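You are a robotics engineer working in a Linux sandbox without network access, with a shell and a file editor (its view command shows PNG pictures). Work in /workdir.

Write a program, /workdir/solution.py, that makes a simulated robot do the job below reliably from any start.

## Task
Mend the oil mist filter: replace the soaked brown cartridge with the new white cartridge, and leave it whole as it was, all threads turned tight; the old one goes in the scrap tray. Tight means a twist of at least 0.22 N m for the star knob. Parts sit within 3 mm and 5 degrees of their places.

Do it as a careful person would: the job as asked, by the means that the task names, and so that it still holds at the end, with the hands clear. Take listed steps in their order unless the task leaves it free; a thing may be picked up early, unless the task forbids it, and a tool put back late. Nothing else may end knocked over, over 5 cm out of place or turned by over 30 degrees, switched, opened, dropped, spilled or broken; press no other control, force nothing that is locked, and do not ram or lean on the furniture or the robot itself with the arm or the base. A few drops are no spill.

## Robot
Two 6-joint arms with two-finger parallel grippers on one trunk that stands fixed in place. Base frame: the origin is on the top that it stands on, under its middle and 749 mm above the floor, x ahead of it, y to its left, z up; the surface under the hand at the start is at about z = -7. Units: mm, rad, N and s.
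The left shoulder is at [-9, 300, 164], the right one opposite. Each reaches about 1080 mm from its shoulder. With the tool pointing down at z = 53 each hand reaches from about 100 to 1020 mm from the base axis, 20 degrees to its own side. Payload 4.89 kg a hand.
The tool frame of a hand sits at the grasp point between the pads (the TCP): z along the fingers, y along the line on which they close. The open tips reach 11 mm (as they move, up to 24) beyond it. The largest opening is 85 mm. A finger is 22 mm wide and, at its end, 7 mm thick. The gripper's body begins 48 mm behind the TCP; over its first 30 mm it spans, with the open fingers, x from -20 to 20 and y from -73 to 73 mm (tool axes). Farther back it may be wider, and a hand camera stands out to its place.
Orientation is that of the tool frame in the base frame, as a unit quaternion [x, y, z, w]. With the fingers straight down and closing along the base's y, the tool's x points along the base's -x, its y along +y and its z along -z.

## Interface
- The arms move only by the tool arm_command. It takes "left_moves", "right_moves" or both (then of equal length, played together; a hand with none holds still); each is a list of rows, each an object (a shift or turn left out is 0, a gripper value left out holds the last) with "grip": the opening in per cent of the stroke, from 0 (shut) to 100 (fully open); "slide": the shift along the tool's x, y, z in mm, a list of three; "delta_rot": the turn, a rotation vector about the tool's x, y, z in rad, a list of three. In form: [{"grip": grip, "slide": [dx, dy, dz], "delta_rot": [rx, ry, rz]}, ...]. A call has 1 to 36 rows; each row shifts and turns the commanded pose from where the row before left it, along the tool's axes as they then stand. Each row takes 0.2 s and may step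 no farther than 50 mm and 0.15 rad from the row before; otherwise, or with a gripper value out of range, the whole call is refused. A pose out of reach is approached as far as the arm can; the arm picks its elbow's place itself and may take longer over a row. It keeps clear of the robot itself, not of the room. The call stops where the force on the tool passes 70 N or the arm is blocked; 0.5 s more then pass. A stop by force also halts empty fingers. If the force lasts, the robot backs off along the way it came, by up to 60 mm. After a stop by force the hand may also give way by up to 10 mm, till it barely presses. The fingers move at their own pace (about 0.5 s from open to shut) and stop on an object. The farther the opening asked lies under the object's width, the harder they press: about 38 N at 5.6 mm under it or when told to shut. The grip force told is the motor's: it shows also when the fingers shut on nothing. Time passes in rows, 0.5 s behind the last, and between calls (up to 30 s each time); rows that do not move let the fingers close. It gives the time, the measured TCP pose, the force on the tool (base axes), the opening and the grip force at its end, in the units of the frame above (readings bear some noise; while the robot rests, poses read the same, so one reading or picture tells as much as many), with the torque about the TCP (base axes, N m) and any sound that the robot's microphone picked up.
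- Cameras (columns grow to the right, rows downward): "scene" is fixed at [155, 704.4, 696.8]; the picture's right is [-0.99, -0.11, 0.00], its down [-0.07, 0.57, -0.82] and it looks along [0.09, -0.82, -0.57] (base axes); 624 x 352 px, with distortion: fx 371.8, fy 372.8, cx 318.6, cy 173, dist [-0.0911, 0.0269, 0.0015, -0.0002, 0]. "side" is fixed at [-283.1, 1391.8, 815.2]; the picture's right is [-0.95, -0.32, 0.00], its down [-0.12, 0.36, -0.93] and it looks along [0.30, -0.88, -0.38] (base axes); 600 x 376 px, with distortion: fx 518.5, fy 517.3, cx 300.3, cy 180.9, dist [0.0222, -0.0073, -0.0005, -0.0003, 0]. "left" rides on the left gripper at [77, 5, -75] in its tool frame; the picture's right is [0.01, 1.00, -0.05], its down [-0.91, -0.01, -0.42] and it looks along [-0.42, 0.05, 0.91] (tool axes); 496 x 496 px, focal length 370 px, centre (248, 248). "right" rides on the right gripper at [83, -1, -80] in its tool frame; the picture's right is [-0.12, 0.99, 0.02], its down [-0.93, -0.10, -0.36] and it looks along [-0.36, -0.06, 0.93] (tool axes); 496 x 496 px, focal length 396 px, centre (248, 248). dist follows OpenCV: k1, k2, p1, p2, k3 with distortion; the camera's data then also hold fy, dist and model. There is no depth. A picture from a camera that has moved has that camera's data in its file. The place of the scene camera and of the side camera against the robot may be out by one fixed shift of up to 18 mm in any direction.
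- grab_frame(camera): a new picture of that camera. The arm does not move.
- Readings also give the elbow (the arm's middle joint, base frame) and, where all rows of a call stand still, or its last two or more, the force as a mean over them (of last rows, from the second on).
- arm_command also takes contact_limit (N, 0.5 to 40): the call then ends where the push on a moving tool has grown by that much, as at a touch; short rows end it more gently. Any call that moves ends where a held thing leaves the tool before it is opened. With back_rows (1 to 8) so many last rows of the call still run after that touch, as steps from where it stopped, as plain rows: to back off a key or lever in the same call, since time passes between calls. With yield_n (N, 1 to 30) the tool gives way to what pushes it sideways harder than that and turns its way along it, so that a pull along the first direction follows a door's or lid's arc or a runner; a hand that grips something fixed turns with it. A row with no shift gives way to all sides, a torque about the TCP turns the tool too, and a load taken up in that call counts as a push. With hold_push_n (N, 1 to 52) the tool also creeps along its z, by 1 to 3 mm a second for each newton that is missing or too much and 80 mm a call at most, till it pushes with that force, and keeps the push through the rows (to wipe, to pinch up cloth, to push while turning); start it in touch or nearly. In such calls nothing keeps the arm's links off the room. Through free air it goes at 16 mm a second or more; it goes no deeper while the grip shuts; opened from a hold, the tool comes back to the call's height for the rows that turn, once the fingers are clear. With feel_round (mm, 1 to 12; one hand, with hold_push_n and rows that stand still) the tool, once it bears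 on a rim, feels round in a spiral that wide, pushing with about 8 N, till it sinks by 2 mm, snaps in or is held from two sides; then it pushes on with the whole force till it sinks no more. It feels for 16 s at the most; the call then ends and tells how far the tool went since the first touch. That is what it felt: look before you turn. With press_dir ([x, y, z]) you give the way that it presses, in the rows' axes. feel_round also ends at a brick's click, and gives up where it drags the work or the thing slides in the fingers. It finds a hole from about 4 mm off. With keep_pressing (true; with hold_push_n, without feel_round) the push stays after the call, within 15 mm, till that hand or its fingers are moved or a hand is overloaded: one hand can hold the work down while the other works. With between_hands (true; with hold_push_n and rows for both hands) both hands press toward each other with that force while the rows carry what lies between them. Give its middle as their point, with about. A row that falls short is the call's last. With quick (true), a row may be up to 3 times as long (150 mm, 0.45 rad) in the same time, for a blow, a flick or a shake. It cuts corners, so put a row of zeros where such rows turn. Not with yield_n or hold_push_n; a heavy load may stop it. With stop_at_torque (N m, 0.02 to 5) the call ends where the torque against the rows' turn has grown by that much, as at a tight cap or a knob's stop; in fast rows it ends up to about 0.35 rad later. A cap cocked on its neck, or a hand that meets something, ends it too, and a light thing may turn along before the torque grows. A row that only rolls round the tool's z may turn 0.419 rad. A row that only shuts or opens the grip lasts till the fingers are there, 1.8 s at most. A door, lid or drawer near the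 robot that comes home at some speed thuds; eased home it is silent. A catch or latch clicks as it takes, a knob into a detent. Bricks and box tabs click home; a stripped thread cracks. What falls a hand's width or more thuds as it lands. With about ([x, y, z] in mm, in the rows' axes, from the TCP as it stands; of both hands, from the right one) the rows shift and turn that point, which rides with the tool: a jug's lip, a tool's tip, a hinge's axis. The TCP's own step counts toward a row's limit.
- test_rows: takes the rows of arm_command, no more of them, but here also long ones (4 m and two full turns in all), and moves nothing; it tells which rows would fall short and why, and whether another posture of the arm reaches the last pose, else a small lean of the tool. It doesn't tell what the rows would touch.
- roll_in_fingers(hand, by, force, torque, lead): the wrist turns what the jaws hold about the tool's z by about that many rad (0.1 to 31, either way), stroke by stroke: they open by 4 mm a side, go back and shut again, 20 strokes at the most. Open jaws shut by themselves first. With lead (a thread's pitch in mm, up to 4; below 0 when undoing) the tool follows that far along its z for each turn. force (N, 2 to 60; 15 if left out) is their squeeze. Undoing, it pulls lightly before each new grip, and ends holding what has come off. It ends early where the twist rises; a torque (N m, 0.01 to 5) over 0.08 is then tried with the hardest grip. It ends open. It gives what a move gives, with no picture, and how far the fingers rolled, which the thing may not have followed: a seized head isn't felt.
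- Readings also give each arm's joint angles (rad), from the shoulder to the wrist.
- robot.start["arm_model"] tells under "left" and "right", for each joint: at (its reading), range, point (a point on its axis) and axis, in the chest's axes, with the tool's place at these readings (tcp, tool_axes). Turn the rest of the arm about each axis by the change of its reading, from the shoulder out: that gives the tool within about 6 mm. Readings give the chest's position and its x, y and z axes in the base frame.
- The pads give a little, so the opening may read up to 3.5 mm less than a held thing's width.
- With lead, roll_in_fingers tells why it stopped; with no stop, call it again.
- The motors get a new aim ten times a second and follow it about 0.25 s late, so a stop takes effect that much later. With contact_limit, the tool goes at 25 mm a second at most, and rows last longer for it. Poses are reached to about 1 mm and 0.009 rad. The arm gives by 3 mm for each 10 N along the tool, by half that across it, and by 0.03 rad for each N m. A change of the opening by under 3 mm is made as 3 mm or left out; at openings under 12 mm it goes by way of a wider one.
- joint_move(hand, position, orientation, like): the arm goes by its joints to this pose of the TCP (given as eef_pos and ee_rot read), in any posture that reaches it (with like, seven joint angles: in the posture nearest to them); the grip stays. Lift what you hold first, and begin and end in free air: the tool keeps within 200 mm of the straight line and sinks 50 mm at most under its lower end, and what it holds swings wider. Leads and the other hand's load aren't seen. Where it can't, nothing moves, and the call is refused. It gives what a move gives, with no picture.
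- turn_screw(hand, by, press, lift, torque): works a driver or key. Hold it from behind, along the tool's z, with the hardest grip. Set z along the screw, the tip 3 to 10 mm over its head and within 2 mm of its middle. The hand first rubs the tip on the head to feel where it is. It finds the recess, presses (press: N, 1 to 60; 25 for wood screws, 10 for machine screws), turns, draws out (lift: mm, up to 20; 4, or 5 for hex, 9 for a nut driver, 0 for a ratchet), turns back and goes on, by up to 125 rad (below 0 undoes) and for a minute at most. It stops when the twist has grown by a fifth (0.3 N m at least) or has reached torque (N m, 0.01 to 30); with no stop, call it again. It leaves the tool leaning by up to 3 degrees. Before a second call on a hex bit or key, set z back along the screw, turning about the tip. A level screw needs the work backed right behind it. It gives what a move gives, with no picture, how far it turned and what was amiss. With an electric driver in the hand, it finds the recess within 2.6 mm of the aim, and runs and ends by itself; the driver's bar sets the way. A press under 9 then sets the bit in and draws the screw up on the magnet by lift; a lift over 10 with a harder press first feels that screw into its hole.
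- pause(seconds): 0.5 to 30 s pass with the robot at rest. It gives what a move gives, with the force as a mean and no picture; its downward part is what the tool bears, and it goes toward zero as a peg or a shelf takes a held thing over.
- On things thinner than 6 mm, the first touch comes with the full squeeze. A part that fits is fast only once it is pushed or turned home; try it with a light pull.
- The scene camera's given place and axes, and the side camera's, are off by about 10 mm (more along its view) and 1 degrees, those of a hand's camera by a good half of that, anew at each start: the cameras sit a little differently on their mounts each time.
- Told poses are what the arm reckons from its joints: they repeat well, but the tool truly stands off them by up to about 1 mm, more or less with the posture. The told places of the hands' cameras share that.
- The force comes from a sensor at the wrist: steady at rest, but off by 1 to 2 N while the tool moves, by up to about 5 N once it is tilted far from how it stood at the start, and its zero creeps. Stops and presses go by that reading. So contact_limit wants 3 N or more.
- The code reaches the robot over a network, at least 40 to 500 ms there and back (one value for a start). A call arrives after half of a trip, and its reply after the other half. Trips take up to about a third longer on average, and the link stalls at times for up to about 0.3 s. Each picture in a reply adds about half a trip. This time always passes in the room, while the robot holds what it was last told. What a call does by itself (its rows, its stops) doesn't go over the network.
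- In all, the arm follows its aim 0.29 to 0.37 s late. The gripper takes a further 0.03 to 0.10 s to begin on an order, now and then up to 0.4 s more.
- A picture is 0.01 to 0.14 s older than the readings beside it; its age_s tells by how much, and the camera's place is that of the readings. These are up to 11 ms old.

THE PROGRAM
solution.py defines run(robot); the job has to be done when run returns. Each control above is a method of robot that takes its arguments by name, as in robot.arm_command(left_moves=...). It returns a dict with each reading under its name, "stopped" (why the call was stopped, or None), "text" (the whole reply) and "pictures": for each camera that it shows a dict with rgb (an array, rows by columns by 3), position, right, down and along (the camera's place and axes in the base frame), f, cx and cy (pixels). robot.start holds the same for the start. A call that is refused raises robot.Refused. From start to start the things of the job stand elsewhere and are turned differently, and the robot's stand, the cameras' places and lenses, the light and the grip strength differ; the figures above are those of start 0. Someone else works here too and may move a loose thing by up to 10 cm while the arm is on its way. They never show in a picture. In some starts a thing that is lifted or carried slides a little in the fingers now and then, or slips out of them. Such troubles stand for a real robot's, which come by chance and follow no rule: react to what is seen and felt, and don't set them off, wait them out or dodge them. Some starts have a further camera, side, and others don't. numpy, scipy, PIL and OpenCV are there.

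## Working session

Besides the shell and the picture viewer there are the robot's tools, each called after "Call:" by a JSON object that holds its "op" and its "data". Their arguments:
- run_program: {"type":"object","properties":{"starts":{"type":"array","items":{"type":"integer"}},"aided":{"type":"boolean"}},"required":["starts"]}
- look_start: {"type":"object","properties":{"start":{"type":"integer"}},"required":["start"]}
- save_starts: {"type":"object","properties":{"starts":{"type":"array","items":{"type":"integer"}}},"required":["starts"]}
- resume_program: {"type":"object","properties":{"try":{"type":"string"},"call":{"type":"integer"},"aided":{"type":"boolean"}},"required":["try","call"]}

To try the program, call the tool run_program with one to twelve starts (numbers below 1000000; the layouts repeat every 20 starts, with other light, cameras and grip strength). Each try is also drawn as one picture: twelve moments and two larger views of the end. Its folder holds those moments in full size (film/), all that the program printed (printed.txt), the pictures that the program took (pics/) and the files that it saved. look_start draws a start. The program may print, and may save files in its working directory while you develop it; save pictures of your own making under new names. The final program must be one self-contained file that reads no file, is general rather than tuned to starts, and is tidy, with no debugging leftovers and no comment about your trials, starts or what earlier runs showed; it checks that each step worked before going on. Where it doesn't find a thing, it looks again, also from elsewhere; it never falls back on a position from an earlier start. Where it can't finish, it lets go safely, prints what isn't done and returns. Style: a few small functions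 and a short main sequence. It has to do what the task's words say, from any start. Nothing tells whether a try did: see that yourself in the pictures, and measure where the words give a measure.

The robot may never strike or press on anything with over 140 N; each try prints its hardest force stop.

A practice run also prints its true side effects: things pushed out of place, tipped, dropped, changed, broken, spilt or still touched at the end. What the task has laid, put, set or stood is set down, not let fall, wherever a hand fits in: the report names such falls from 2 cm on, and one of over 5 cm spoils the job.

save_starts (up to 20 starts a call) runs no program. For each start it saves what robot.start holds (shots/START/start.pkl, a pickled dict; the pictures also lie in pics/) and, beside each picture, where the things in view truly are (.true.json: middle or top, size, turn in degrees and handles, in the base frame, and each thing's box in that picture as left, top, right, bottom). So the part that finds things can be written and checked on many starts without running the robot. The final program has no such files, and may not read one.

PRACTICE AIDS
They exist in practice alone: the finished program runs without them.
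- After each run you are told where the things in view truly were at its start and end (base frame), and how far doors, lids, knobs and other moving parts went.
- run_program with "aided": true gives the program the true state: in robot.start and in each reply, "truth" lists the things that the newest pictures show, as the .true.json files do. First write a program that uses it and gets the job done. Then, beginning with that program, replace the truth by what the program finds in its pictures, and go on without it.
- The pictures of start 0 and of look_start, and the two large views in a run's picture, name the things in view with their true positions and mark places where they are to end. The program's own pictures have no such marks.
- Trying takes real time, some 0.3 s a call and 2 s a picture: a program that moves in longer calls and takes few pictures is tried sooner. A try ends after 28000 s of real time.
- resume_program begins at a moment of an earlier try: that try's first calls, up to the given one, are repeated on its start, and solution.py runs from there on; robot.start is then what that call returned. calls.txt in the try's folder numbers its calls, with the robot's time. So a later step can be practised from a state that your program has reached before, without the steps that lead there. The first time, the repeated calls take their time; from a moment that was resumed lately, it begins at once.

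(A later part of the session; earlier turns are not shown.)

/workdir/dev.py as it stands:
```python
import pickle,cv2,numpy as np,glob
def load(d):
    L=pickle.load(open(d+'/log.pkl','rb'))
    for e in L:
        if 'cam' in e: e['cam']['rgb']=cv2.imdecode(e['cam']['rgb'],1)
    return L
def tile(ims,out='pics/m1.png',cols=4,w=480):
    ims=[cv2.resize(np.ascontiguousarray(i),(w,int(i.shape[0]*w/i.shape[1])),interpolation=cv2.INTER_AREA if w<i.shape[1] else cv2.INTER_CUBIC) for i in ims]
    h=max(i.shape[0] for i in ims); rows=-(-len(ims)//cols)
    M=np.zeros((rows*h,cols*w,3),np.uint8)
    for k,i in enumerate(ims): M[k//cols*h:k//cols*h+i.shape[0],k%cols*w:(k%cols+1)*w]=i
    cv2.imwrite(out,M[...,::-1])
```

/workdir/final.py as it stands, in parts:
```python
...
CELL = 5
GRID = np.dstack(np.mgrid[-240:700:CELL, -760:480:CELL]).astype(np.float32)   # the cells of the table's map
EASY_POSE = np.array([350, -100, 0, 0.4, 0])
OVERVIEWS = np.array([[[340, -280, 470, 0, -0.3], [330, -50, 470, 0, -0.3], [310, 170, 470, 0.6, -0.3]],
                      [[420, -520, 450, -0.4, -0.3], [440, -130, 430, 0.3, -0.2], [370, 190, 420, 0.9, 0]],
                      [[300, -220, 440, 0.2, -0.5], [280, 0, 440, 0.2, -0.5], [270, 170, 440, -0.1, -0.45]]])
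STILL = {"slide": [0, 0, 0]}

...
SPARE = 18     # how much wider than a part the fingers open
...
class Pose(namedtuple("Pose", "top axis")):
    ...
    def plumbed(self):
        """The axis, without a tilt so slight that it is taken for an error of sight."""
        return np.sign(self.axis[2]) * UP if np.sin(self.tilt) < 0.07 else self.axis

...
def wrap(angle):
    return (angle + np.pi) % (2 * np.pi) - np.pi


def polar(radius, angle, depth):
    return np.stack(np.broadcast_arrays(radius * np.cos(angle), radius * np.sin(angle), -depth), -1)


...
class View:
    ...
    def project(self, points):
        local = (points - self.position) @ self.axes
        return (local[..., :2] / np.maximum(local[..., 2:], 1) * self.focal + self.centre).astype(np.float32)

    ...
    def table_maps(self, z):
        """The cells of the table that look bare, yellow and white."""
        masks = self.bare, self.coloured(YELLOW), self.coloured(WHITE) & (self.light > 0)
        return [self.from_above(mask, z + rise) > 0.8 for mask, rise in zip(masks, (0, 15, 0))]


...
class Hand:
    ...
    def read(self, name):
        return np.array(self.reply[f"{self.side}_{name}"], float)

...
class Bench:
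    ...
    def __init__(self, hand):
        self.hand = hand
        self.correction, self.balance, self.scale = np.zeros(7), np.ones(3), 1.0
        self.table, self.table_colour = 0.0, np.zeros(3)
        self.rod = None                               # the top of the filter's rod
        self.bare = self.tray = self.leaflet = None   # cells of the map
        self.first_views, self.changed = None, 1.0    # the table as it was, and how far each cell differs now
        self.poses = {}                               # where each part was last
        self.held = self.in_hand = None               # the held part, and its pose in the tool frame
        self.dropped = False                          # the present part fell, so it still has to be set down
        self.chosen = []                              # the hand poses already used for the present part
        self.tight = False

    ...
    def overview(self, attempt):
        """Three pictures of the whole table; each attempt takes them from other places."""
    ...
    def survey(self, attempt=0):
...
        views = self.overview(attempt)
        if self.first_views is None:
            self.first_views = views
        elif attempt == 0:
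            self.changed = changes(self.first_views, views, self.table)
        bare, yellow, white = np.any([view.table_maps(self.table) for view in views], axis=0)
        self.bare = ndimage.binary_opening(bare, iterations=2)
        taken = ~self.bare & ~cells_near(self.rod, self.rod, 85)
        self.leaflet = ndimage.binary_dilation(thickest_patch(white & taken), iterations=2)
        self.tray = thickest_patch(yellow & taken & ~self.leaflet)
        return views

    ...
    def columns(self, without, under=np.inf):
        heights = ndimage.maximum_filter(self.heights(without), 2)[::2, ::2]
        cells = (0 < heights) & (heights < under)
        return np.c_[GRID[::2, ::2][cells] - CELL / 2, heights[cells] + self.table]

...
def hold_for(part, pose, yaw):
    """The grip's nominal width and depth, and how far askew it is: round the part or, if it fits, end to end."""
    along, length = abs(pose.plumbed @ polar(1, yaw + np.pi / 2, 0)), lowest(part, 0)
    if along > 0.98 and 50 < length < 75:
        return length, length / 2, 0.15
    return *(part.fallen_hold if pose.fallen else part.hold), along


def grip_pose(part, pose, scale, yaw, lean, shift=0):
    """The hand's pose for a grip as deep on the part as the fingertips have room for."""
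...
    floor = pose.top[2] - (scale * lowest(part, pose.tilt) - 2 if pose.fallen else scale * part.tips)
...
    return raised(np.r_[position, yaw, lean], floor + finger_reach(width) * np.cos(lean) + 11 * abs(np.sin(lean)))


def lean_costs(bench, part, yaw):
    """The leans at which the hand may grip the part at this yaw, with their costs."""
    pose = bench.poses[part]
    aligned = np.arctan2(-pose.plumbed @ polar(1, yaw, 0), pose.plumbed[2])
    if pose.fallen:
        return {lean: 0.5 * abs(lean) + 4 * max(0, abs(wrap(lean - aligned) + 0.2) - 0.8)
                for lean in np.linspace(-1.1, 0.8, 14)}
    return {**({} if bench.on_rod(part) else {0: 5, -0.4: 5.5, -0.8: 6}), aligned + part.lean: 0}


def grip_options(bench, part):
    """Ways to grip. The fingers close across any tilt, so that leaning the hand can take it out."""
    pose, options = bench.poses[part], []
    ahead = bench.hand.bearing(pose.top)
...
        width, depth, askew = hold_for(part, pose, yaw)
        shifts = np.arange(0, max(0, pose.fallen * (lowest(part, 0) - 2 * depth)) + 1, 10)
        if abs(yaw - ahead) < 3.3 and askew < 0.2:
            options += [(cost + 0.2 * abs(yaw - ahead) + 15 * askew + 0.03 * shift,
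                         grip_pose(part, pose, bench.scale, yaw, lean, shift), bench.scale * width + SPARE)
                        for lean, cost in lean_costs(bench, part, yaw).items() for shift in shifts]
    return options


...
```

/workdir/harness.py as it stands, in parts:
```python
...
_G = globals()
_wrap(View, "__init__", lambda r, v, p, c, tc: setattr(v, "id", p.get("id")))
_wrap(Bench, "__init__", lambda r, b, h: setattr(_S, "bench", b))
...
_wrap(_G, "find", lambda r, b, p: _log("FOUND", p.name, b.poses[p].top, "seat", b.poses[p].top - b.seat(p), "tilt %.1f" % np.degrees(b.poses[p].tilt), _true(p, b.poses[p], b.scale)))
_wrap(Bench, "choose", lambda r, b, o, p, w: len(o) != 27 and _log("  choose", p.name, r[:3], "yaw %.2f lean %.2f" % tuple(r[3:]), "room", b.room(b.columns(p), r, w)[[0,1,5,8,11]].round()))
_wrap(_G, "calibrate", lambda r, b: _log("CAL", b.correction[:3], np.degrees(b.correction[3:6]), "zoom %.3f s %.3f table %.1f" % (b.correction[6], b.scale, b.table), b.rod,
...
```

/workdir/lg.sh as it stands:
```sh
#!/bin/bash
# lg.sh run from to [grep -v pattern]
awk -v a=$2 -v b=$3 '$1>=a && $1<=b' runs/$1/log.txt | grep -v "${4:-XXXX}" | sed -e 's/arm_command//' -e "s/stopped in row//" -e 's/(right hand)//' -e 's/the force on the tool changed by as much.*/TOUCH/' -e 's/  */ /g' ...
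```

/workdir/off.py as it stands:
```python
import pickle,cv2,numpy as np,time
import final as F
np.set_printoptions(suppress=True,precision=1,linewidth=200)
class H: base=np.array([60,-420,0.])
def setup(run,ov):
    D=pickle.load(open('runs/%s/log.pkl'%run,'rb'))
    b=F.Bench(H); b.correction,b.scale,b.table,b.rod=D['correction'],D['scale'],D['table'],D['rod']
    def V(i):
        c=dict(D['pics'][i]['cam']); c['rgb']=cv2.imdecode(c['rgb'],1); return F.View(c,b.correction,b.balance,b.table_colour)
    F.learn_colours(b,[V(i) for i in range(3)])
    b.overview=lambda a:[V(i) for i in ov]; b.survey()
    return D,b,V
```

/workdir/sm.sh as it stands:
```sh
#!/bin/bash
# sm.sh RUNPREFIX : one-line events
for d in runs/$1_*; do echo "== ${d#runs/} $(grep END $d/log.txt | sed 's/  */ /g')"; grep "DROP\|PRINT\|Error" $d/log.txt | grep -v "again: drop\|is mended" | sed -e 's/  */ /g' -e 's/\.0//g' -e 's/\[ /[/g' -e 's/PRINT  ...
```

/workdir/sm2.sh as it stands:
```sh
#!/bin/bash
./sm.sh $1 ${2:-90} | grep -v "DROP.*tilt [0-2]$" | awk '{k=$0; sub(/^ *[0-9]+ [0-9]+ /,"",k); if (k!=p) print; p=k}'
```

View /workdir/pics/m1.png

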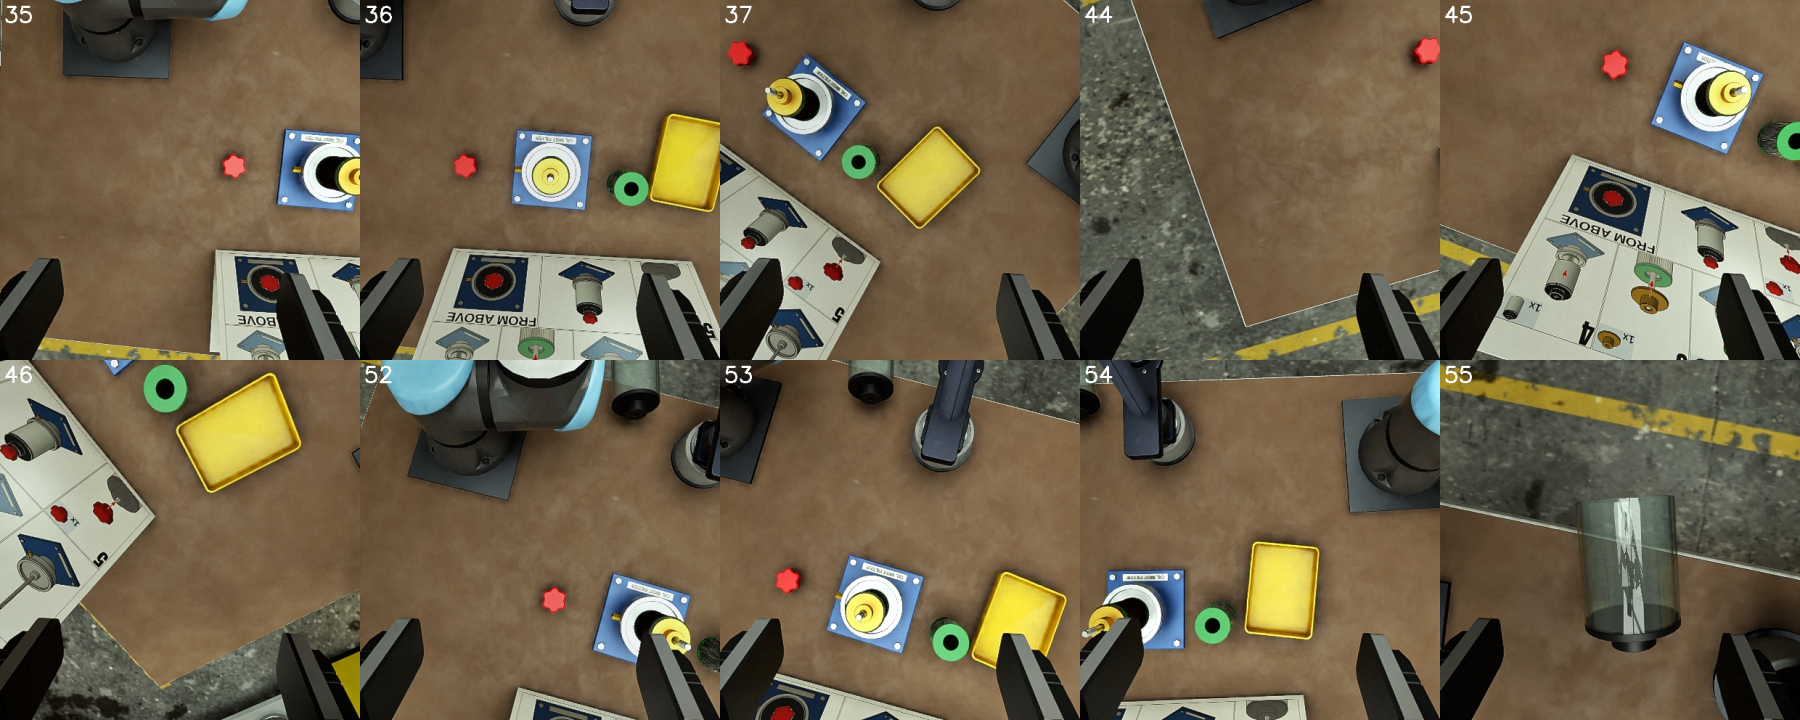

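```bash
cd /workdir && python - <<'E'
s=open('final.py').read()
def rep(a,b,n=1):
    global s
    assert s.count(a)==n,(s.count(a),a)
    s=s.replace(a,b)
rep("np.mgrid[-240:700:CELL","np.mgrid[-160:700:CELL")
rep('''                      [[420, -520, 450, -0.4, -0.3], [440, -130, 430, 0.3, -0.2], [370, 190, 420, 0.9, 0]],
                      [[300, -220, 440, 0.2, -0.5], [280, 0, 440, 0.2, -0.5], [270, 170, 440, -0.1, -0.45]]])
''','''                      [[300, -220, 440, 0.2, -0.5], [280, 0, 440, 0.2, -0.5], [270, 170, 440, -0.1, -0.45]],
                      [[420, -520, 450, -0.4, -0.3], [440, -130, 430, 0.3, -0.2], [370, 190, 420, 0.9, 0]]])
''')
rep('''        """Map the bare table, the tray, the leaflet and what has changed."""
        views = self.overview(attempt)
''','''        """Map the bare table, the tray, the leaflet and what has changed. Further attempts add to the map."""
        views = self.overview(attempt)
        self.maps = (self.maps if attempt else []) + [view.table_maps(self.table) for view in views]
''')
rep("np.any([view.table_maps(self.table) for view in views], axis=0)","np.any(self.maps, axis=0)")
rep('''        self.bare = self.tray = self.leaflet = None   # cells of the map
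''','''        self.maps = []                                # what each of the latest overviews shows
        self.bare = self.tray = self.leaflet = None   # cells of the table
''')
rep('''    if along > 0.98 and 50 < length < 75:
        return length, length / 2, 0.15
''','''    if along > 0.9 and 50 < length < 75:
        return length, length / 2, np.arccos(min(along, 1))
''')
rep('''        if abs(yaw - ahead) < 3.3 and askew < 0.2:
            options += [(cost + 0.2 * abs(yaw - ahead) + 15 * askew + 0.03 * shift,
                         grip_pose(part, pose, bench.scale, yaw, lean, shift), bench.scale * width + SPARE)
                        for lean, cost in lean_costs(bench, part, yaw).items() for shift in shifts]
''','''        if abs(yaw - ahead) > 3.3 or askew > min(0.2, (85 - bench.scale * width) / 80):
            continue
        effort = 0.2 * abs(yaw - ahead) + 15 * askew + 0.1 * max(0, width - part.fallen_hold[0])
        options += [(effort + cost + 0.03 * shift, grip_pose(part, pose, bench.scale, yaw, lean, shift),
                     bench.scale * width + SPARE)
                    for lean, cost in lean_costs(bench, part, yaw).items()
                    for shift in (shifts if abs(lean) < 0.3 else [0])]   # a leaning palm clears only the end
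''')
rep('''def lean_costs(bench, part, yaw):
    """The leans at which the hand may grip the part at this yaw, with their costs."""
    pose = bench.poses[part]
    aligned = np.arctan2(-pose.plumbed @ polar(1, yaw, 0), pose.plumbed[2])
    if pose.fallen:
        return {lean: 0.5 * abs(lean) + 4 * max(0, abs(wrap(lean - aligned) + 0.2) - 0.8)
''','''def lean_costs(bench, part, yaw):
    """The leans at which the hand may grip the part at this yaw, with their costs."""
    pose = bench.poses[part]
    back, up = -pose.plumbed @ polar(1, yaw, 0), pose.plumbed[2]
    aligned = np.arctan2(back, up)
    if pose.fallen:
        return {lean: 0.5 * abs(lean) + 4 * np.hypot(back, up) * max(0, abs(wrap(lean - aligned) + 0.2) - 0.8)
''')
open('final.py','w').write(s)
s=open('harness.py').read()
s=s.replace("lambda r, v, p, c, tc:","lambda r, v, p, *a:").replace("lambda r, b, o, p, w: len","lambda r, b, o, p: len").replace("b.columns(p), r, w)","b.columns(p), r, min(85, o[0][2]))")
open('harness.py','w').write(s)
E
sed -n '/^def hold_for/,/^def lift/p' final.py
(cat final.py harness.py; echo "_SEED = 2"; cat drop.py) > solution.py && python -c "import solution"
```

```text
def hold_for(part, pose, yaw):
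    """The grip's nominal width and depth, and how far askew it is: round the part or, if it fits, end to end."""
    along, length = abs(pose.plumbed @ polar(1, yaw + np.pi / 2, 0)), lowest(part, 0)
    if along > 0.9 and 50 < length < 75:
        return length, length / 2, np.arccos(min(along, 1))
    return *(part.fallen_hold if pose.fallen else part.hold), along


def grip_pose(part, pose, scale, yaw, lean, shift=0):
    """The hand's pose for a grip as deep on the part as the fingertips have room for."""
    width, depth = np.multiply(hold_for(part, pose, yaw)[:2], scale)
    floor = pose.top[2] - (scale * lowest(part, pose.tilt) - 2 if pose.fallen else scale * part.tips)
    position = pose.at(depth + shift) - pose.fallen * (finger_reach(width) - 14) * orientation(yaw, lean)[:, 2]
    return raised(np.r_[position, yaw, lean], floor + finger_reach(width) * np.cos(lean) + 11 * abs(np.sin(lean)))


def lean_costs(bench, part, yaw):
    """The leans at which the hand may grip the part at this yaw, with their costs."""
    pose = bench.poses[part]
    back, up = -pose.plumbed @ polar(1, yaw, 0), pose.plumbed[2]
    aligned = np.arctan2(back, up)
    if pose.fallen:
        return {lean: 0.5 * abs(lean) + 4 * np.hypot(back, up) * max(0, abs(wrap(lean - aligned) + 0.2) - 0.8)
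                for lean in np.linspace(-1.1, 0.8, 14)}
    return {**({} if bench.on_rod(part) else {0: 5, -0.4: 5.5, -0.8: 6}), aligned + part.lean: 0}


def grip_options(bench, part):
    """Ways to grip. The fingers close across any tilt, so that leaning the hand can take it out."""
    pose, options = bench.poses[part], []
    ahead = bench.hand.bearing(pose.top)
    for yaw in np.r_[ahead + np.linspace(-3, 3, 21), pose.heading + np.pi / 2 * np.arange(-4, 5)]:
        width, depth, askew = hold_for(part, pose, yaw)
        shifts = np.arange(0, max(0, pose.fallen * (lowest(part, 0) - 2 * depth)) + 1, 10)
        if abs(yaw - ahead) > 3.3 or askew > min(0.2, (85 - bench.scale * width) / 80):
            continue
        effort = 0.2 * abs(yaw - ahead) + 15 * askew + 0.1 * max(0, width - part.fallen_hold[0])
        options += [(effort + cost + 0.03 * shift, grip_pose(part, pose, bench.scale, yaw, lean, shift),
                     bench.scale * width + SPARE)
                    for lean, cost in lean_costs(bench, part, yaw).items()
                    for shift in (shifts if abs(lean) < 0.3 else [0])]   # a leaning palm clears only the end
    return options


def confirm(bench, part, views):
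    """A last look from just above the part, which checks and refines its pose."""
    view = bench.look()
    score, pose = Matcher(part, bench.scale, [view]).near(bench.poses[part])
    if score < 0.25 or norm(pose.top - bench.poses[part].top) > 7:
        raise Mishap("it is no longer where it was")
    bench.poses[part] = Matcher(part, bench.scale, views + [view]).near(pose)[1]


def grasp(bench, part, views):
    hand, pose = bench.hand, bench.poses[part]
    goal = bench.choose(grip_options(bench, part), part)
    width = bench.scale * hold_for(part, pose, goal[3])[0]
    bench.travel(raised(goal, max(goal[2] + 30, pose.top[2] + 40, bench.foot(part)[2] + 60)))
    if not pose.fallen:
        confirm(bench, part, views)
        pose = bench.poses[part]
        goal = grip_pose(part, pose, bench.scale, *goal[3:])
    hand.grip(width + SPARE)
    hand.centre_over(goal)
    if hand.lower_to(goal[2], step=4):
        if hand.position[2] > goal[2] + max(5, width / 8):
            raise Mishap("the fingers met something on the way down")
        hand.shift(UP)
    hand.centre_over(goal)
    hand.grip(0)
    if abs(hand.read("width") - width) > 6:
        raise Mishap("the fingers missed it")
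    axis = pose.plumbed @ hand.aim
    squared = [1, round(abs(axis[1])), 1]   # the jaws centre the part and set it square
    bench.held, bench.in_hand = part, Pose((pose.top - hand.position) @ hand.aim * squared, axis * squared)


def lift(bench):
```

```bash
cd /workdir && sed -i 's|askew > min(0.2, (85 - bench.scale \* width) / 80)|askew > np.clip((85 - bench.scale * width) / 80, 0.01, 0.2)|' final.py && (cat final.py harness.py; echo "_SEED = 2"; cat drop.py) > solution.py && python -c "import solution"
```

```text
(no output)
```

Call:
{"op": "run_program", "data": {"starts": [27,40,41,42,43,44,45,46,48,49], "aided": true}}

```text
start 27: the program ran to its end; ended at 1019 s after 557 calls; force stops 0; side effects: none; picture: runs/027_start27/film.png
truly, at the start (base frame, mm): white cartridge middle [417.0, -78.0, 26.0], turned -3.0 degrees; brass retainer middle [324.0, -72.0, 120.0], turned -78.0 degrees; filter hood middle [324.0, -72.0, 99.0], turned -78.0 degrees; star knob middle [324.0, -72.0, 164.0], turned -78.0 degrees; soaked brown cartridge middle [324.0, -72.0, 79.0], turned -78.0 degrees; mist scrap top [290.0, 137.0, -2.0], turned 99.0 degrees; leaflet middle [570.0, -48.0, 131.0], turned -78.0 degrees
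truly, at the end (base frame, mm): white cartridge middle [325.0, -72.0, 79.0], turned 128.0 degrees; brass retainer middle [324.0, -72.0, 120.0], turned -166.0 degrees; filter hood middle [324.0, -73.0, 99.0], turned -114.0 degrees; star knob middle [324.0, -72.0, 164.0], turned -50.0 degrees; soaked brown cartridge middle [291.0, 139.0, 31.0], turned -57.0 degrees; mist scrap top [290.0, 137.0, -2.0], turned 99.0 degrees; scrap tray middle [290.0, 137.0, 10.0], turned 99.0 degrees; leaflet middle [570.0, -48.0, 131.0], turned -78.0 degrees
The filter is mended and the old cartridge is in the tray.

start 40: the program ran to its end; ended at 1108 s after 541 calls; force stops 0; side effects: none; picture: runs/027_start40/film.png
truly, at the start (base frame, mm): white cartridge middle [299.0, 1.0, 29.0], turned -2.0 degrees; brass retainer middle [223.0, -114.0, 134.0], turned -105.0 degrees; filter hood middle [223.0, -114.0, 111.0], turned -105.0 degrees; star knob middle [223.0, -114.0, 185.0], turned 47.0 degrees; soaked brown cartridge middle [223.0, -114.0, 88.0], turned -105.0 degrees; mist scrap top [227.0, 164.0, -3.0], turned -65.0 degrees; leaflet middle [454.0, -66.0, 120.0], turned -106.0 degrees
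truly, at the end (base frame, mm): white cartridge middle [299.0, 1.0, 29.0], turned -2.0 degrees; brass retainer middle [223.0, -114.0, 134.0], turned -105.0 degrees; filter hood middle [194.0, 176.0, 55.0], turned -84.0 degrees; star knob middle [215.0, 19.0, 5.0], turned 157.0 degrees; soaked brown cartridge middle [223.0, -114.0, 88.0], turned -105.0 degrees; mist scrap top [221.0, 168.0, -3.0], turned -63.0 degrees; leaflet middle [454.0, -66.0, 120.0], turned -106.0 degrees
Stopped: the hood is nowhere to be seen. Not done: take off the hood;

start 41: the program ran to its end; ended at 1183 s after 675 calls; force stops 0; side effects: none; picture: runs/027_start41/film.png
truly, at the start (base frame, mm): white cartridge middle [208.0, 52.0, 36.0], turned -74.0 degrees; brass retainer middle [316.0, -67.0, 141.0], turned -83.0 degrees; filter hood middle [316.0, -67.0, 118.0], turned -83.0 degrees; star knob middle [316.0, -67.0, 190.0], turned -83.0 degrees; soaked brown cartridge middle [316.0, -67.0, 95.0], turned -83.0 degrees; mist scrap top [251.0, 274.0, 3.0], turned -85.0 degrees; leaflet middle [520.0, -91.0, 137.0], turned -80.0 degrees
truly, at the end (base frame, mm): white cartridge middle [317.0, -67.0, 95.0], turned -129.0 degrees; brass retainer middle [317.0, -67.0, 141.0], turned -21.0 degrees; filter hood middle [316.0, -67.0, 118.0], turned 91.0 degrees; star knob middle [316.0, -67.0, 190.0], turned 40.0 degrees; soaked brown cartridge middle [252.0, 275.0, 40.0], turned -34.0 degrees; mist scrap top [251.0, 274.0, 3.0], turned -85.0 degrees; scrap tray middle [251.0, 274.0, 13.0], turned -85.0 degrees
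The filter is mended and the old cartridge is in the tray.

start 42: the program ran to its end; ended at 1775 s after 962 calls; force stops 0; side effects: none; picture: runs/027_start42/film.png
truly, at the start (base frame, mm): white cartridge middle [302.0, -229.0, 28.0], turned -166.0 degrees; brass retainer middle [295.0, -79.0, 136.0], turned -60.0 degrees; filter hood middle [295.0, -79.0, 112.0], turned -60.0 degrees; star knob middle [295.0, -79.0, 189.0], turned 128.0 degrees; soaked brown cartridge middle [295.0, -79.0, 88.0], turned -60.0 degrees; mist scrap top [110.0, 208.0, -6.0], turned -75.0 degrees; leaflet middle [448.0, 95.0, 115.0], turned -61.0 degrees
truly, at the end (base frame, mm): white cartridge middle [295.0, -79.0, 88.0], turned 166.0 degrees; brass retainer middle [295.0, -79.0, 136.0], turned -77.0 degrees; filter hood middle [294.0, -79.0, 112.0], turned -40.0 degrees; star knob middle [370.0, -216.0, 3.0], turned -27.0 degrees; soaked brown cartridge middle [110.0, 209.0, 32.0], turned -30.0 degrees; mist scrap top [110.0, 208.0, -6.0], turned -75.0 degrees
Stopped: the star knob does not get to its place. Not done: screw the

start 43: the program ran to its end; ended at 2028 s after 927 calls; force stops 0; side effects: none; picture: runs/027_start43/film.png
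truly, at the start (base frame, mm): white cartridge middle [273.0, 50.0, 33.0], turned -49.0 degrees; brass retainer middle [256.0, -78.0, 138.0], turned -82.0 degrees; filter hood middle [256.0, -78.0, 115.0], turned -82.0 degrees; star knob middle [256.0, -78.0, 188.0], turned -129.0 degrees; soaked brown cartridge middle [256.0, -78.0, 92.0], turned -82.0 degrees; mist scrap top [150.0, 187.0, 1.0], turned 92.0 degrees; leaflet middle [473.0, -71.0, 124.0], turned -74.0 degrees
truly, at the end (base frame, mm): white cartridge middle [256.0, -78.0, 92.0], turned -95.0 degrees; brass retainer middle [256.0, -77.0, 138.0], turned 5.0 degrees; filter hood middle [256.0, -78.0, 115.0], turned -109.0 degrees; star knob middle [256.0, -78.0, 187.0], turned 20.0 degrees; soaked brown cartridge middle [148.0, 185.0, 37.0], turned -67.0 degrees; mist scrap top [150.0, 187.0, 1.0], turned 92.0 degrees; scrap tray middle [150.0, 187.0, 11.0], turned 92.0 degrees; leaflet middle [473.0, -71.0, 124.0], turned -74.0 degrees
The filter is mended and the old cartridge is in the tray.

start 44: the program ran to its end; ended at 1287 s after 668 calls; force stops 0; side effects: none; picture: runs/027_start44/film.png
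truly, at the start (base frame, mm): white cartridge middle [251.0, 8.0, 25.0], turned -66.0 degrees; brass retainer middle [247.0, -120.0, 119.0], turned -102.0 degrees; filter hood middle [247.0, -120.0, 98.0], turned -102.0 degrees; star knob middle [247.0, -120.0, 163.0], turned -102.0 degrees; soaked brown cartridge middle [247.0, -120.0, 77.0], turned -102.0 degrees; mist scrap top [278.0, 239.0, -4.0], turned -89.0 degrees; leaflet middle [473.0, -254.0, 126.0], turned -100.0 degrees
truly, at the end (base frame, mm): white cartridge middle [248.0, -120.0, 77.0], turned -79.0 degrees; brass retainer middle [247.0, -120.0, 119.0], turned -155.0 degrees; filter hood middle [247.0, -120.0, 98.0], turned 168.0 degrees; soaked brown cartridge middle [280.0, 240.0, 29.0], turned -164.0 degrees; mist scrap top [278.0, 239.0, -4.0], turned -89.0 degrees; scrap tray middle [278.0, 239.0, 6.0], turned -89.0 degrees
The filter is mended and the old cartridge is in the tray.

start 45: the program ran to its end; ended at 2843 s after 2878 calls; force stops 0; side effects: none; picture: runs/027_start45/film.png
truly, at the start (base frame, mm): white cartridge middle [229.0, 57.0, 28.0], turned -31.0 degrees; brass retainer middle [270.0, -138.0, 125.0], turned -96.0 degrees; filter hood middle [270.0, -138.0, 104.0], turned -96.0 degrees; star knob middle [270.0, -138.0, 171.0], turned -105.0 degrees; soaked brown cartridge middle [270.0, -138.0, 82.0], turned -96.0 degrees; mist scrap top [277.0, 229.0, -1.0], turned -97.0 degrees; leaflet middle [515.0, -89.0, 120.0], turned -106.0 degrees; scrap tray middle [277.0, 229.0, 10.0], turned -97.0 degrees
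truly, at the end (base frame, mm): white cartridge middle [270.0, -138.0, 82.0], turned 83.0 degrees; brass retainer middle [269.0, -138.0, 125.0], turned 90.0 degrees; filter hood middle [174.0, -346.0, 31.0], turned 17.0 degrees; star knob middle [339.0, 46.0, 6.0], turned 116.0 degrees; soaked brown cartridge middle [278.0, 231.0, 33.0], turned -121.0 degrees; mist scrap top [277.0, 229.0, -1.0], turned -97.0 degrees
Stopped: the hood does not get to its place. Not done: refit the hood;

start 46: the program ran to its end; ended at 1270 s after 715 calls; force stops 0; side effects: none; picture: runs/027_start46/film.png
truly, at the start (base frame, mm): white cartridge middle [269.0, 29.0, 32.0], turned 30.0 degrees; brass retainer middle [274.0, -158.0, 132.0], turned -101.0 degrees; filter hood middle [274.0, -158.0, 110.0], turned -101.0 degrees; star knob middle [274.0, -158.0, 179.0], turned -101.0 degrees; soaked brown cartridge middle [274.0, -158.0, 88.0], turned -101.0 degrees; mist scrap top [322.0, 188.0, 1.0], turned -86.0 degrees; leaflet middle [533.0, -149.0, 122.0], turned -106.0 degrees
truly, at the end (base frame, mm): white cartridge middle [274.0, -158.0, 88.0], turned -20.0 degrees; brass retainer middle [214.0, -168.0, 14.0], turned 120.0 degrees; filter hood middle [326.0, -364.0, 54.0], turned -130.0 degrees; star knob middle [376.0, -26.0, 9.0], turned 112.0 degrees; soaked brown cartridge middle [325.0, 193.0, 36.0], turned -109.0 degrees; mist scrap top [322.0, 188.0, 1.0], turned -86.0 degrees
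Stopped: the retainer does not get to its place. Not done: refit the r

start 48: the program ran to its end; ended at 1559 s after 663 calls; force stops 0; side effects: none; picture: runs/027_start48/film.png
truly, at the start (base frame, mm): white cartridge middle [244.0, -203.0, 27.0], turned -141.0 degrees; brass retainer middle [264.0, -74.0, 132.0], turned -98.0 degrees; filter hood middle [264.0, -74.0, 109.0], turned -98.0 degrees; star knob middle [264.0, -74.0, 181.0], turned -98.0 degrees; soaked brown cartridge middle [264.0, -74.0, 86.0], turned -98.0 degrees; mist scrap top [345.0, 118.0, -5.0], turned -78.0 degrees; leaflet middle [532.0, -114.0, 129.0], turned -98.0 degrees; scrap tray middle [345.0, 118.0, 7.0], turned -78.0 degrees
truly, at the end (base frame, mm): white cartridge middle [264.0, -74.0, 86.0], turned 137.0 degrees; brass retainer middle [264.0, -74.0, 132.0], turned -95.0 degrees; filter hood middle [264.0, -74.0, 109.0], turned -98.0 degrees; star knob middle [264.0, -74.0, 181.0], turned 21.0 degrees; soaked brown cartridge middle [349.0, 122.0, 32.0], turned -73.0 degrees; mist scrap top [345.0, 118.0, -5.0], turned -78.0 degrees; scrap tray middle [345.0, 118.0, 7.0], turned -78.0 degrees; leaflet middle [532.0, -114.0, 129.0], turned -98.0 degrees
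The filter is mended and the old cartridge is in the tray.

start 49: the program ran to its end; ended at 1765 s after 897 calls; force stops 0; side effects: none; picture: runs/027_start49/film.png
truly, at the start (base frame, mm): white cartridge middle [165.0, -78.0, 35.0], turned -111.0 degrees; brass retainer middle [316.0, -147.0, 143.0], turned -103.0 degrees; filter hood middle [316.0, -147.0, 119.0], turned -103.0 degrees; star knob middle [316.0, -147.0, 196.0], turned -77.0 degrees; soaked brown cartridge middle [316.0, -147.0, 95.0], turned -103.0 degrees; mist scrap top [404.0, 68.0, 1.0], turned 23.0 degrees; leaflet middle [584.0, -189.0, 139.0], turned -102.0 degrees; scrap tray middle [404.0, 68.0, 12.0], turned 23.0 degrees
truly, at the end (base frame, mm): white cartridge middle [316.0, -147.0, 95.0], turned -84.0 degrees; brass retainer middle [316.0, -147.0, 143.0], turned -172.0 degrees; filter hood middle [316.0, -148.0, 119.0], turned -103.0 degrees; star knob middle [158.0, -111.0, 19.0], turned 179.0 degrees; soaked brown cartridge middle [409.0, 70.0, 39.0], turned -87.0 degrees; mist scrap top [404.0, 68.0, 1.0], turned 23.0 degrees
Stopped: the star knob does not get to its place. Not done: screw the
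```

```bash
cd /workdir && ./sm2.sh 027
```

```text
== 027_start27  557 1019 END cpu 53 pics 109
== 027_start40  541 1108 END cpu 328 pics 127
 140 302 DROP hood from [334. 75. 228.] rests [186, 178, 55] tilt 141
 260 578 hood again: the fingers met something on the way down 
 537 1099 Stopped: the hood is nowhere to be seen. Not done: take off the hood; take off t
== 027_start41  675 1183 END cpu 65 pics 127
 433 738 retainer again: it slipped from the fingers 
== 027_start42  962 1775 END cpu 173 pics 210
 98 220 DROP star knob from [231. 18. 240.] rests [277, 68, 3] tilt 180
 142 296 star knob again: it is no longer where it was 
 801 1474 star knob again: it does not take the thread 
 899 1682 star knob again: it is no longer where it was 
 956 1770 Stopped: the star knob does not get to its place. Not done: screw the knob tight
== 027_start43  927 2027 END cpu 174 pics 195
 106 275 DROP star knob from [261. -231. 66.] rests [305, -297, 9] tilt 180
 324 751 hood again: it is no longer where it was 
 556 1227 retainer again: it slipped from the fingers 
 674 1466 DROP star knob from [311. -295. 200.] rests [344, -233, 9] tilt 180
== 027_start44  668 1287 END cpu 65 pics 131
 242 484 retainer again: it slipped from the fingers 
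== 027_start45 2878 2843 END cpu 475 pics 246
 509 1044 DROP hood from [286. -229. 275.] rests [176, -345, 31] tilt 90
 765 1205 hood again: the hand finds no way to reach the hood or its place 
2874 2838 Stopped: the hood does not get to its place. Not done: refit the hood; screw the
== 027_start46  715 1270 END cpu 77 pics 145
 386 782 retainer again: the fingers met something on the way down 
 709 1264 Stopped: the retainer does not get to its place. Not done: refit the retainer; r
== 027_start48  663 1558 END cpu 74 pics 129
 179 441 retainer again: it slipped from the fingers 
== 027_start49  897 1765 END cpu 121 pics 203
 108 262 DROP star knob from [317. -273. 250.] rests [133, -113, 10] tilt 180
 151 350 star knob again: it is no longer where it was 
 333 702 retainer again: it is no longer where it was 
 590 1225 star knob again: it is no longer where it was 
 834 1648 DROP star knob from [132. -114. 230.] rests [119, -102, 10] tilt 180
 891 1759 Stopped: the star knob does not get to its place. Not done: screw the knob tight
```

```bash
cd /workdir && ./lg.sh 027_start42 98 200 "test" | cut -c1-120 | head -22; echo; ./lg.sh 027_start42 760 900 "test\|near\|search\|thread" | cut -c1-125|head -14; echo; ./lg.sh 027_start49 560 891 "test\|near\|search\|TOUCH" | cut -c1-125 | head -16; echo; grep DROP runs/027_start46/log.txt | cut -c1-120;  ./lg.sh 027_start46 340 480 "test\|near\|search" | cut -c1-125 | head -16
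```

```text
 98 220 DROP star knob from [231. 18. 240.] rests [277.0, 68.0, 3.0] tilt 180
 98 220 PRINT Trying the star knob again: drop 
 118 246 near star knob [25, 26] 0.03 [245.4 22. 23.7] tilt 2.8 err [-31.1 -45.6 7.9] tilt 180
 118 246 search star knob [25, 26] 0.54 [277.2 68.7 -11.7] tilt 179.7 err [0.2 0.8 -1.9] tilt 180
 126 262 search star knob [29, 28, 27] 0.47 [277.3 67.4 13.9] tilt 0.4 err [0.4 -0.6 -1.9] tilt 180
 132 276 near star knob [30, 31] 0.47 [274.4 68.4 14.4] tilt 3.0 err [-2.1 0.7 -1.4] tilt 180
 132 276 search star knob [30, 31] 0.55 [277.3 68.9 -11.8] tilt 180.0 err [0.3 0.9 -2. ] tilt 180
 132 276 FOUND star knob [274.4 68.4 14.4] seat [-20.7 147.3 -187.3] tilt 3.0 err [-2.1 0.7 -1.4] tilt 180
 138 288 near star knob [32, 33] 0.49 [276.4 65.3 14.7] tilt 3.9 err [-0.6 -1.8 -1.1] tilt 180
 138 288 search star knob [32, 33] 0.52 [276.9 68.2 -11.7] tilt 179.5 err [0. 0.2 -1.8] tilt 180
 138 288 FOUND star knob [276.4 65.3 14.7] seat [-18.6 144.2 -187. ] tilt 3.9 err [-0.6 -1.8 -1.1] tilt 180
 139 288 choose star knob [276.4 65.9 12.2] yaw 0.90 lean 0.00 room [8. 8. 30. 82. 17.]
 142 296 near star knob [34] 0.53 [276.4 67.8 7.8] tilt 1.2 err [-0.4 -0.1 -8.1] tilt 180
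 142 296 PRINT Trying the star knob again: it is no longer where it was 
 160 323 near star knob [38, 39] 0.49 [274.2 70.3 15.3] tilt 5.3 err [-1.7 2.2 -0.4] tilt 180
 160 323 search star knob [38, 39] 0.57 [277.1 68.7 -11.7] tilt 179.6 err [0.1 0.7 -1.8] tilt 180
 160 323 FOUND star knob [274.2 70.3 15.3] seat [-20.9 149.2 -186.4] tilt 5.3 err [-1.7 2.2 -0.4] tilt 180
 166 338 near star knob [40, 41] 0.48 [273.3 68.5 15.3] tilt 7.4 err [-2.1 0.5 -0.4] tilt 180
 166 338 search star knob [40, 41] 0.54 [277.3 68.7 -11.7] tilt 179.9 err [0.3 0.8 -1.9] tilt 180
 166 338 FOUND star knob [273.3 68.5 15.3] seat [-21.8 147.4 -186.4] tilt 7.4 err [-2.1 0.5 -0.4] tilt 180
 167 338 choose star knob [274.3 68.5 14. ] yaw -0.29 lean 0.12 room [10. 10. 55. 93. 11.]
 170 349 near star knob [42] 0.53 [265.7 70.6 18.4] tilt 2.5 err [-10.7 2.6 2.6] tilt 180

 762 1390 FOUND star knob [276.7 67.8 14.6] seat [-18.3 146.7 -187.1] tilt 3.5 err [0.4 -0.6 -1.2] tilt 180
 763 1390 choose star knob [277.2 67.5 12.1] yaw 2.70 lean 0.00 room [8. 8. 26. 84. 17.]
 772 1409 [278.2, 68.4, 9.2] w 59.5 F [-1.1, -0.9, 0.5] Tz 0.04 [' 13 : TOUCH
 776 1414 PICKED star knob w 42.8 [0.6 0. 4.5] [-1.7 -1.4 5.1]
 778 1416 choose star knob [294.5 -78.1 206.2] yaw 2.14 lean -0.08 room [17. 17. 97. 208. 238.]
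 783 1428 [294.1, -77.6, 204.7] w 42.8 F [-0.9, 0.0, 0.4] Tz 0.05 [' 21 : TOUCH
 783 1428 ONROD star knob [-0.5 0.5 -1.5] err [0.5 -1.4 -7.6] tilt 176
 789 1442 [294.0, -77.5, 204.5] w 42.8 F [-1.0, -0.3, -0.1] Tz 0.04 [' 8 : TOUCH
 795 1458 [294.2, -78.1, 204.6] w 42.8 F [-0.7, -0.1, -0.4] Tz 0.05 [' 8 : TOUCH
 801 1474 [294.2, -77.9, 204.6] w 42.8 F [-0.9, -0.5, -0.1] Tz 0.03 [' 8 : TOUCH
 804 1478 choose star knob [225.5 60.8 23.3] yaw 0.97 lean -0.08 room [19. 19. 58. 101. 33.]
 807 1494 [226.0, 61.1, 13.9] w 42.8 F [-0.5, -0.2, 0.1] Tz 0.05 [' 32 : TOUCH
 826 1520 FOUND star knob [222.6 61. 15.4] seat [-72.5 139.9 -186.3] tilt 6.4 err [-2. 0.1 -0.3] tilt 180
 832 1533 FOUND star knob [223.6 59.5 14.7] seat [-71.5 138.4 -187. ] tilt 4.1 err [-1.6 -1.1 -1.1] tilt 180

 562 1176 [316.8, -147.8, 147.8] w 81.7 F [0.2, 0.1, -1.2] Tz 0.02 [' 33 : TOUCH
 562 1176 ONROD hood [0.1 -0.1 -1.6] err [0.8 0.2 1.7] tilt 0
 580 1204 FOUND hood [317.6 -148. 181.3] seat [1. -0.2 -1.9] tilt 1.5 err [-0.1 -0.1 1.4] tilt 0
 586 1215 FOUND star knob [129.6 -113.3 23.7] seat [-186.9 34.4 -186.2] tilt 6.7 err [-0.9 0.9 1. ] tilt 180
 587 1215 choose star knob [130.6 -113.1 22.3] yaw 3.30 lean -0.12 room [10. 10. 49. 69. 120.]
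 590 1225 PRINT Trying the star knob again: it is no longer where it was 
 609 1259 FOUND star knob [129.7 -115.1 24.5] seat [-186.8 32.7 -185.4] tilt 7.3 err [-0.7 -0.7 1.8] tilt 180
 610 1259 choose star knob [130.8 -114.8 23. ] yaw 2.70 lean -0.10 room [11. 11. 48. 64. 111.]
 613 1264 PRINT Trying the star knob again: it is no longer where it was 
 632 1297 FOUND star knob [130.4 -111.9 23.6] seat [-186.1 35.9 -186.3] tilt 6.6 err [-0.2 1.5 0.9] tilt 180
 633 1297 choose star knob [131.3 -112.3 22. ] yaw 2.11 lean -0.09 room [10. 10. 73. 64. 101.]
 636 1306 PRINT Trying the star knob again: it is no longer where it was 
 655 1338 FOUND star knob [129.4 -113.1 23.8] seat [-187.1 34.6 -186.1] tilt 7.4 err [-1. 0.6 1.1] tilt 180
 656 1338 choose star knob [130.5 -113.3 22. ] yaw 3.91 lean -0.07 room [10. 10. 77. 85. 124.]
 659 1349 PRINT Trying the star knob again: it is no longer where it was 
 678 1383 FOUND star knob [131. -116.1 23.2] seat [-185.5 31.7 -186.7] tilt 5.0 err [-0.2 -1.3 0.4] tilt 180

 190  411 DROP retainer from [ 209. -149.  240.] rests [274.0, -158.0, 132.0] tilt 0
 352  722 DROP retainer from [ 228. -151.  235.] rests [214.0, -168.0, 14.0] tilt 0
 344 703 PICKED retainer w 22.0 [-0.4 -0. 10.6] [-2.1 -2.1 7.8]
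 346 705 choose retainer [273.8 -157.7 150.9] yaw 1.68 lean -0.00 room [8. 10. 66. 166. 213.]
 352 722 DROP retainer from [228. -151. 235.] rests [214.0, -168.0, 14.0] tilt 0
 352 722 PRINT Trying the retainer again: drop 
 371 752 FOUND retainer [214.2 -167.2 22.2] seat [-59.6 -9.9 -118.1] tilt 0.5 err [0.1 0.8 -0.7] tilt 0
 377 766 FOUND retainer [214.2 -166.9 21.6] seat [-59.5 -9.6 -118.7] tilt 0.0 err [0.2 1.1 -1.4] tilt 0
 378 766 choose retainer [214.2 -166.9 32.2] yaw -0.05 lean 0.00 room [1. 4. 42. 61. 133.]
 386 782 [214.2, -166.8, 39.5] w 39.6 F [0.8, -0.1, 1.3] Tz -0.01 [' 8 : TOUCH
 386 782 PRINT Trying the retainer again: the fingers met something on the way down 
 404 807 FOUND retainer [214.5 -167. 21.4] seat [-59.2 -9.7 -118.9] tilt 0.3 err [0.5 0.9 -1.5] tilt 0
 406 807 choose retainer [214.5 -167.1 32.8] yaw 2.95 lean -0.80 room [6. -6. 18. 53. 58.]
 415 825 [212.9, -166.5, 77.1] w 40.0 F [-0.5, 0.9, 6.7] Tz -0.09 [' 2 : TOUCH
 415 825 PRINT Trying the retainer again: the fingers met something on the way down 
 434 857 FOUND retainer [214. -167.1 22.2] seat [-59.7 -9.8 -118.1] tilt 0.5 err [-0. 0.9 -0.7] tilt 0
 435 857 choose retainer [214. -167.1 32.8] yaw 0.55 lean 0.00 room [5. -5. 52. 61. 133.]
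 444 874 [213.8, -167.5, 74.1] w 40.4 F [-4.1, -2.8, 1.8] Tz -0.13 [' 2 : TOUCH
```

```bash
cd /workdir && cat > c8.py <<'E'
import sys,numpy as np,final as F,cv2
from off import setup
from dev import tile
ims=[]
for a in sys.argv[1:]:
    run,*ids=a.split(':'); D,b,V=setup(run,(0,1,2))
    for i in map(int,ids):
        v=V(i); T=D['pics'][i]['T']['star knob']; c=np.array(T['centre']); u=v.project(c).astype(int); im=cv2.imdecode(D['pics'][i]['cam']['rgb'],1)
        r=int(28*v.focal/np.linalg.norm(c-v.position)); ims.append(cv2.getRectSubPix(im,(2*r,2*r),tuple(map(float,u))))
tile(ims,cols=6,w=270)
E
grep "near star" runs/027_start49/log.txt | sed -n '1p;8,16p' | cut -c1-100; python c8.py 027_start42:25:26:32:33:34:42 027_start42:17:18:19 027_start49:25:26:19
```

```text
  54  142    near star knob [17, 18] 0.83 [ 316.5 -147.8  209.9] tilt 0.7 err [ 0.7 -0.8  1. ] tilt 
 170  385    near star knob [38, 39] 0.48 [ 130.4 -113.5   23.5] tilt 7.4 err [-0.9 -0.2  0.7] tilt 
 174  399    near star knob [40] 0.09 [ 129.6 -117.3   15.4] tilt 11.3 err [-5.9 -4.2 -7.1] tilt 180
 193  431    near star knob [44, 45] 0.57 [ 130.9 -115.2   24.3] tilt 7.3 err [-0.7 -1.3  1.6] tilt 
 197  438    near star knob [46] 0.56 [ 133.  -113.8   15.4] tilt 2.3 err [ 0.3 -0.4 -7.4] tilt 180
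 216  471    near star knob [50, 51] 0.50 [ 132.9 -113.1   22.5] tilt 1.2 err [ 0.1  0.1 -0.4] tilt 
 586 1215    near star knob [128, 129] 0.52 [ 129.6 -113.3   23.7] tilt 6.7 err [-0.9  0.9  1. ] til
 590 1225    near star knob [130] 0.61 [ 140.7 -112.2   28.6] tilt 4.7 err [8.5 2.8 5.8] tilt 180
 609 1259    near star knob [134, 135] 0.56 [ 129.7 -115.1   24.5] tilt 7.3 err [-0.7 -0.7  1.8] til
 613 1264    near star knob [136] 0.62 [ 140.6 -117.3   29. ] tilt 1.4 err [ 8.3 -3.1  6.2] tilt 180
```

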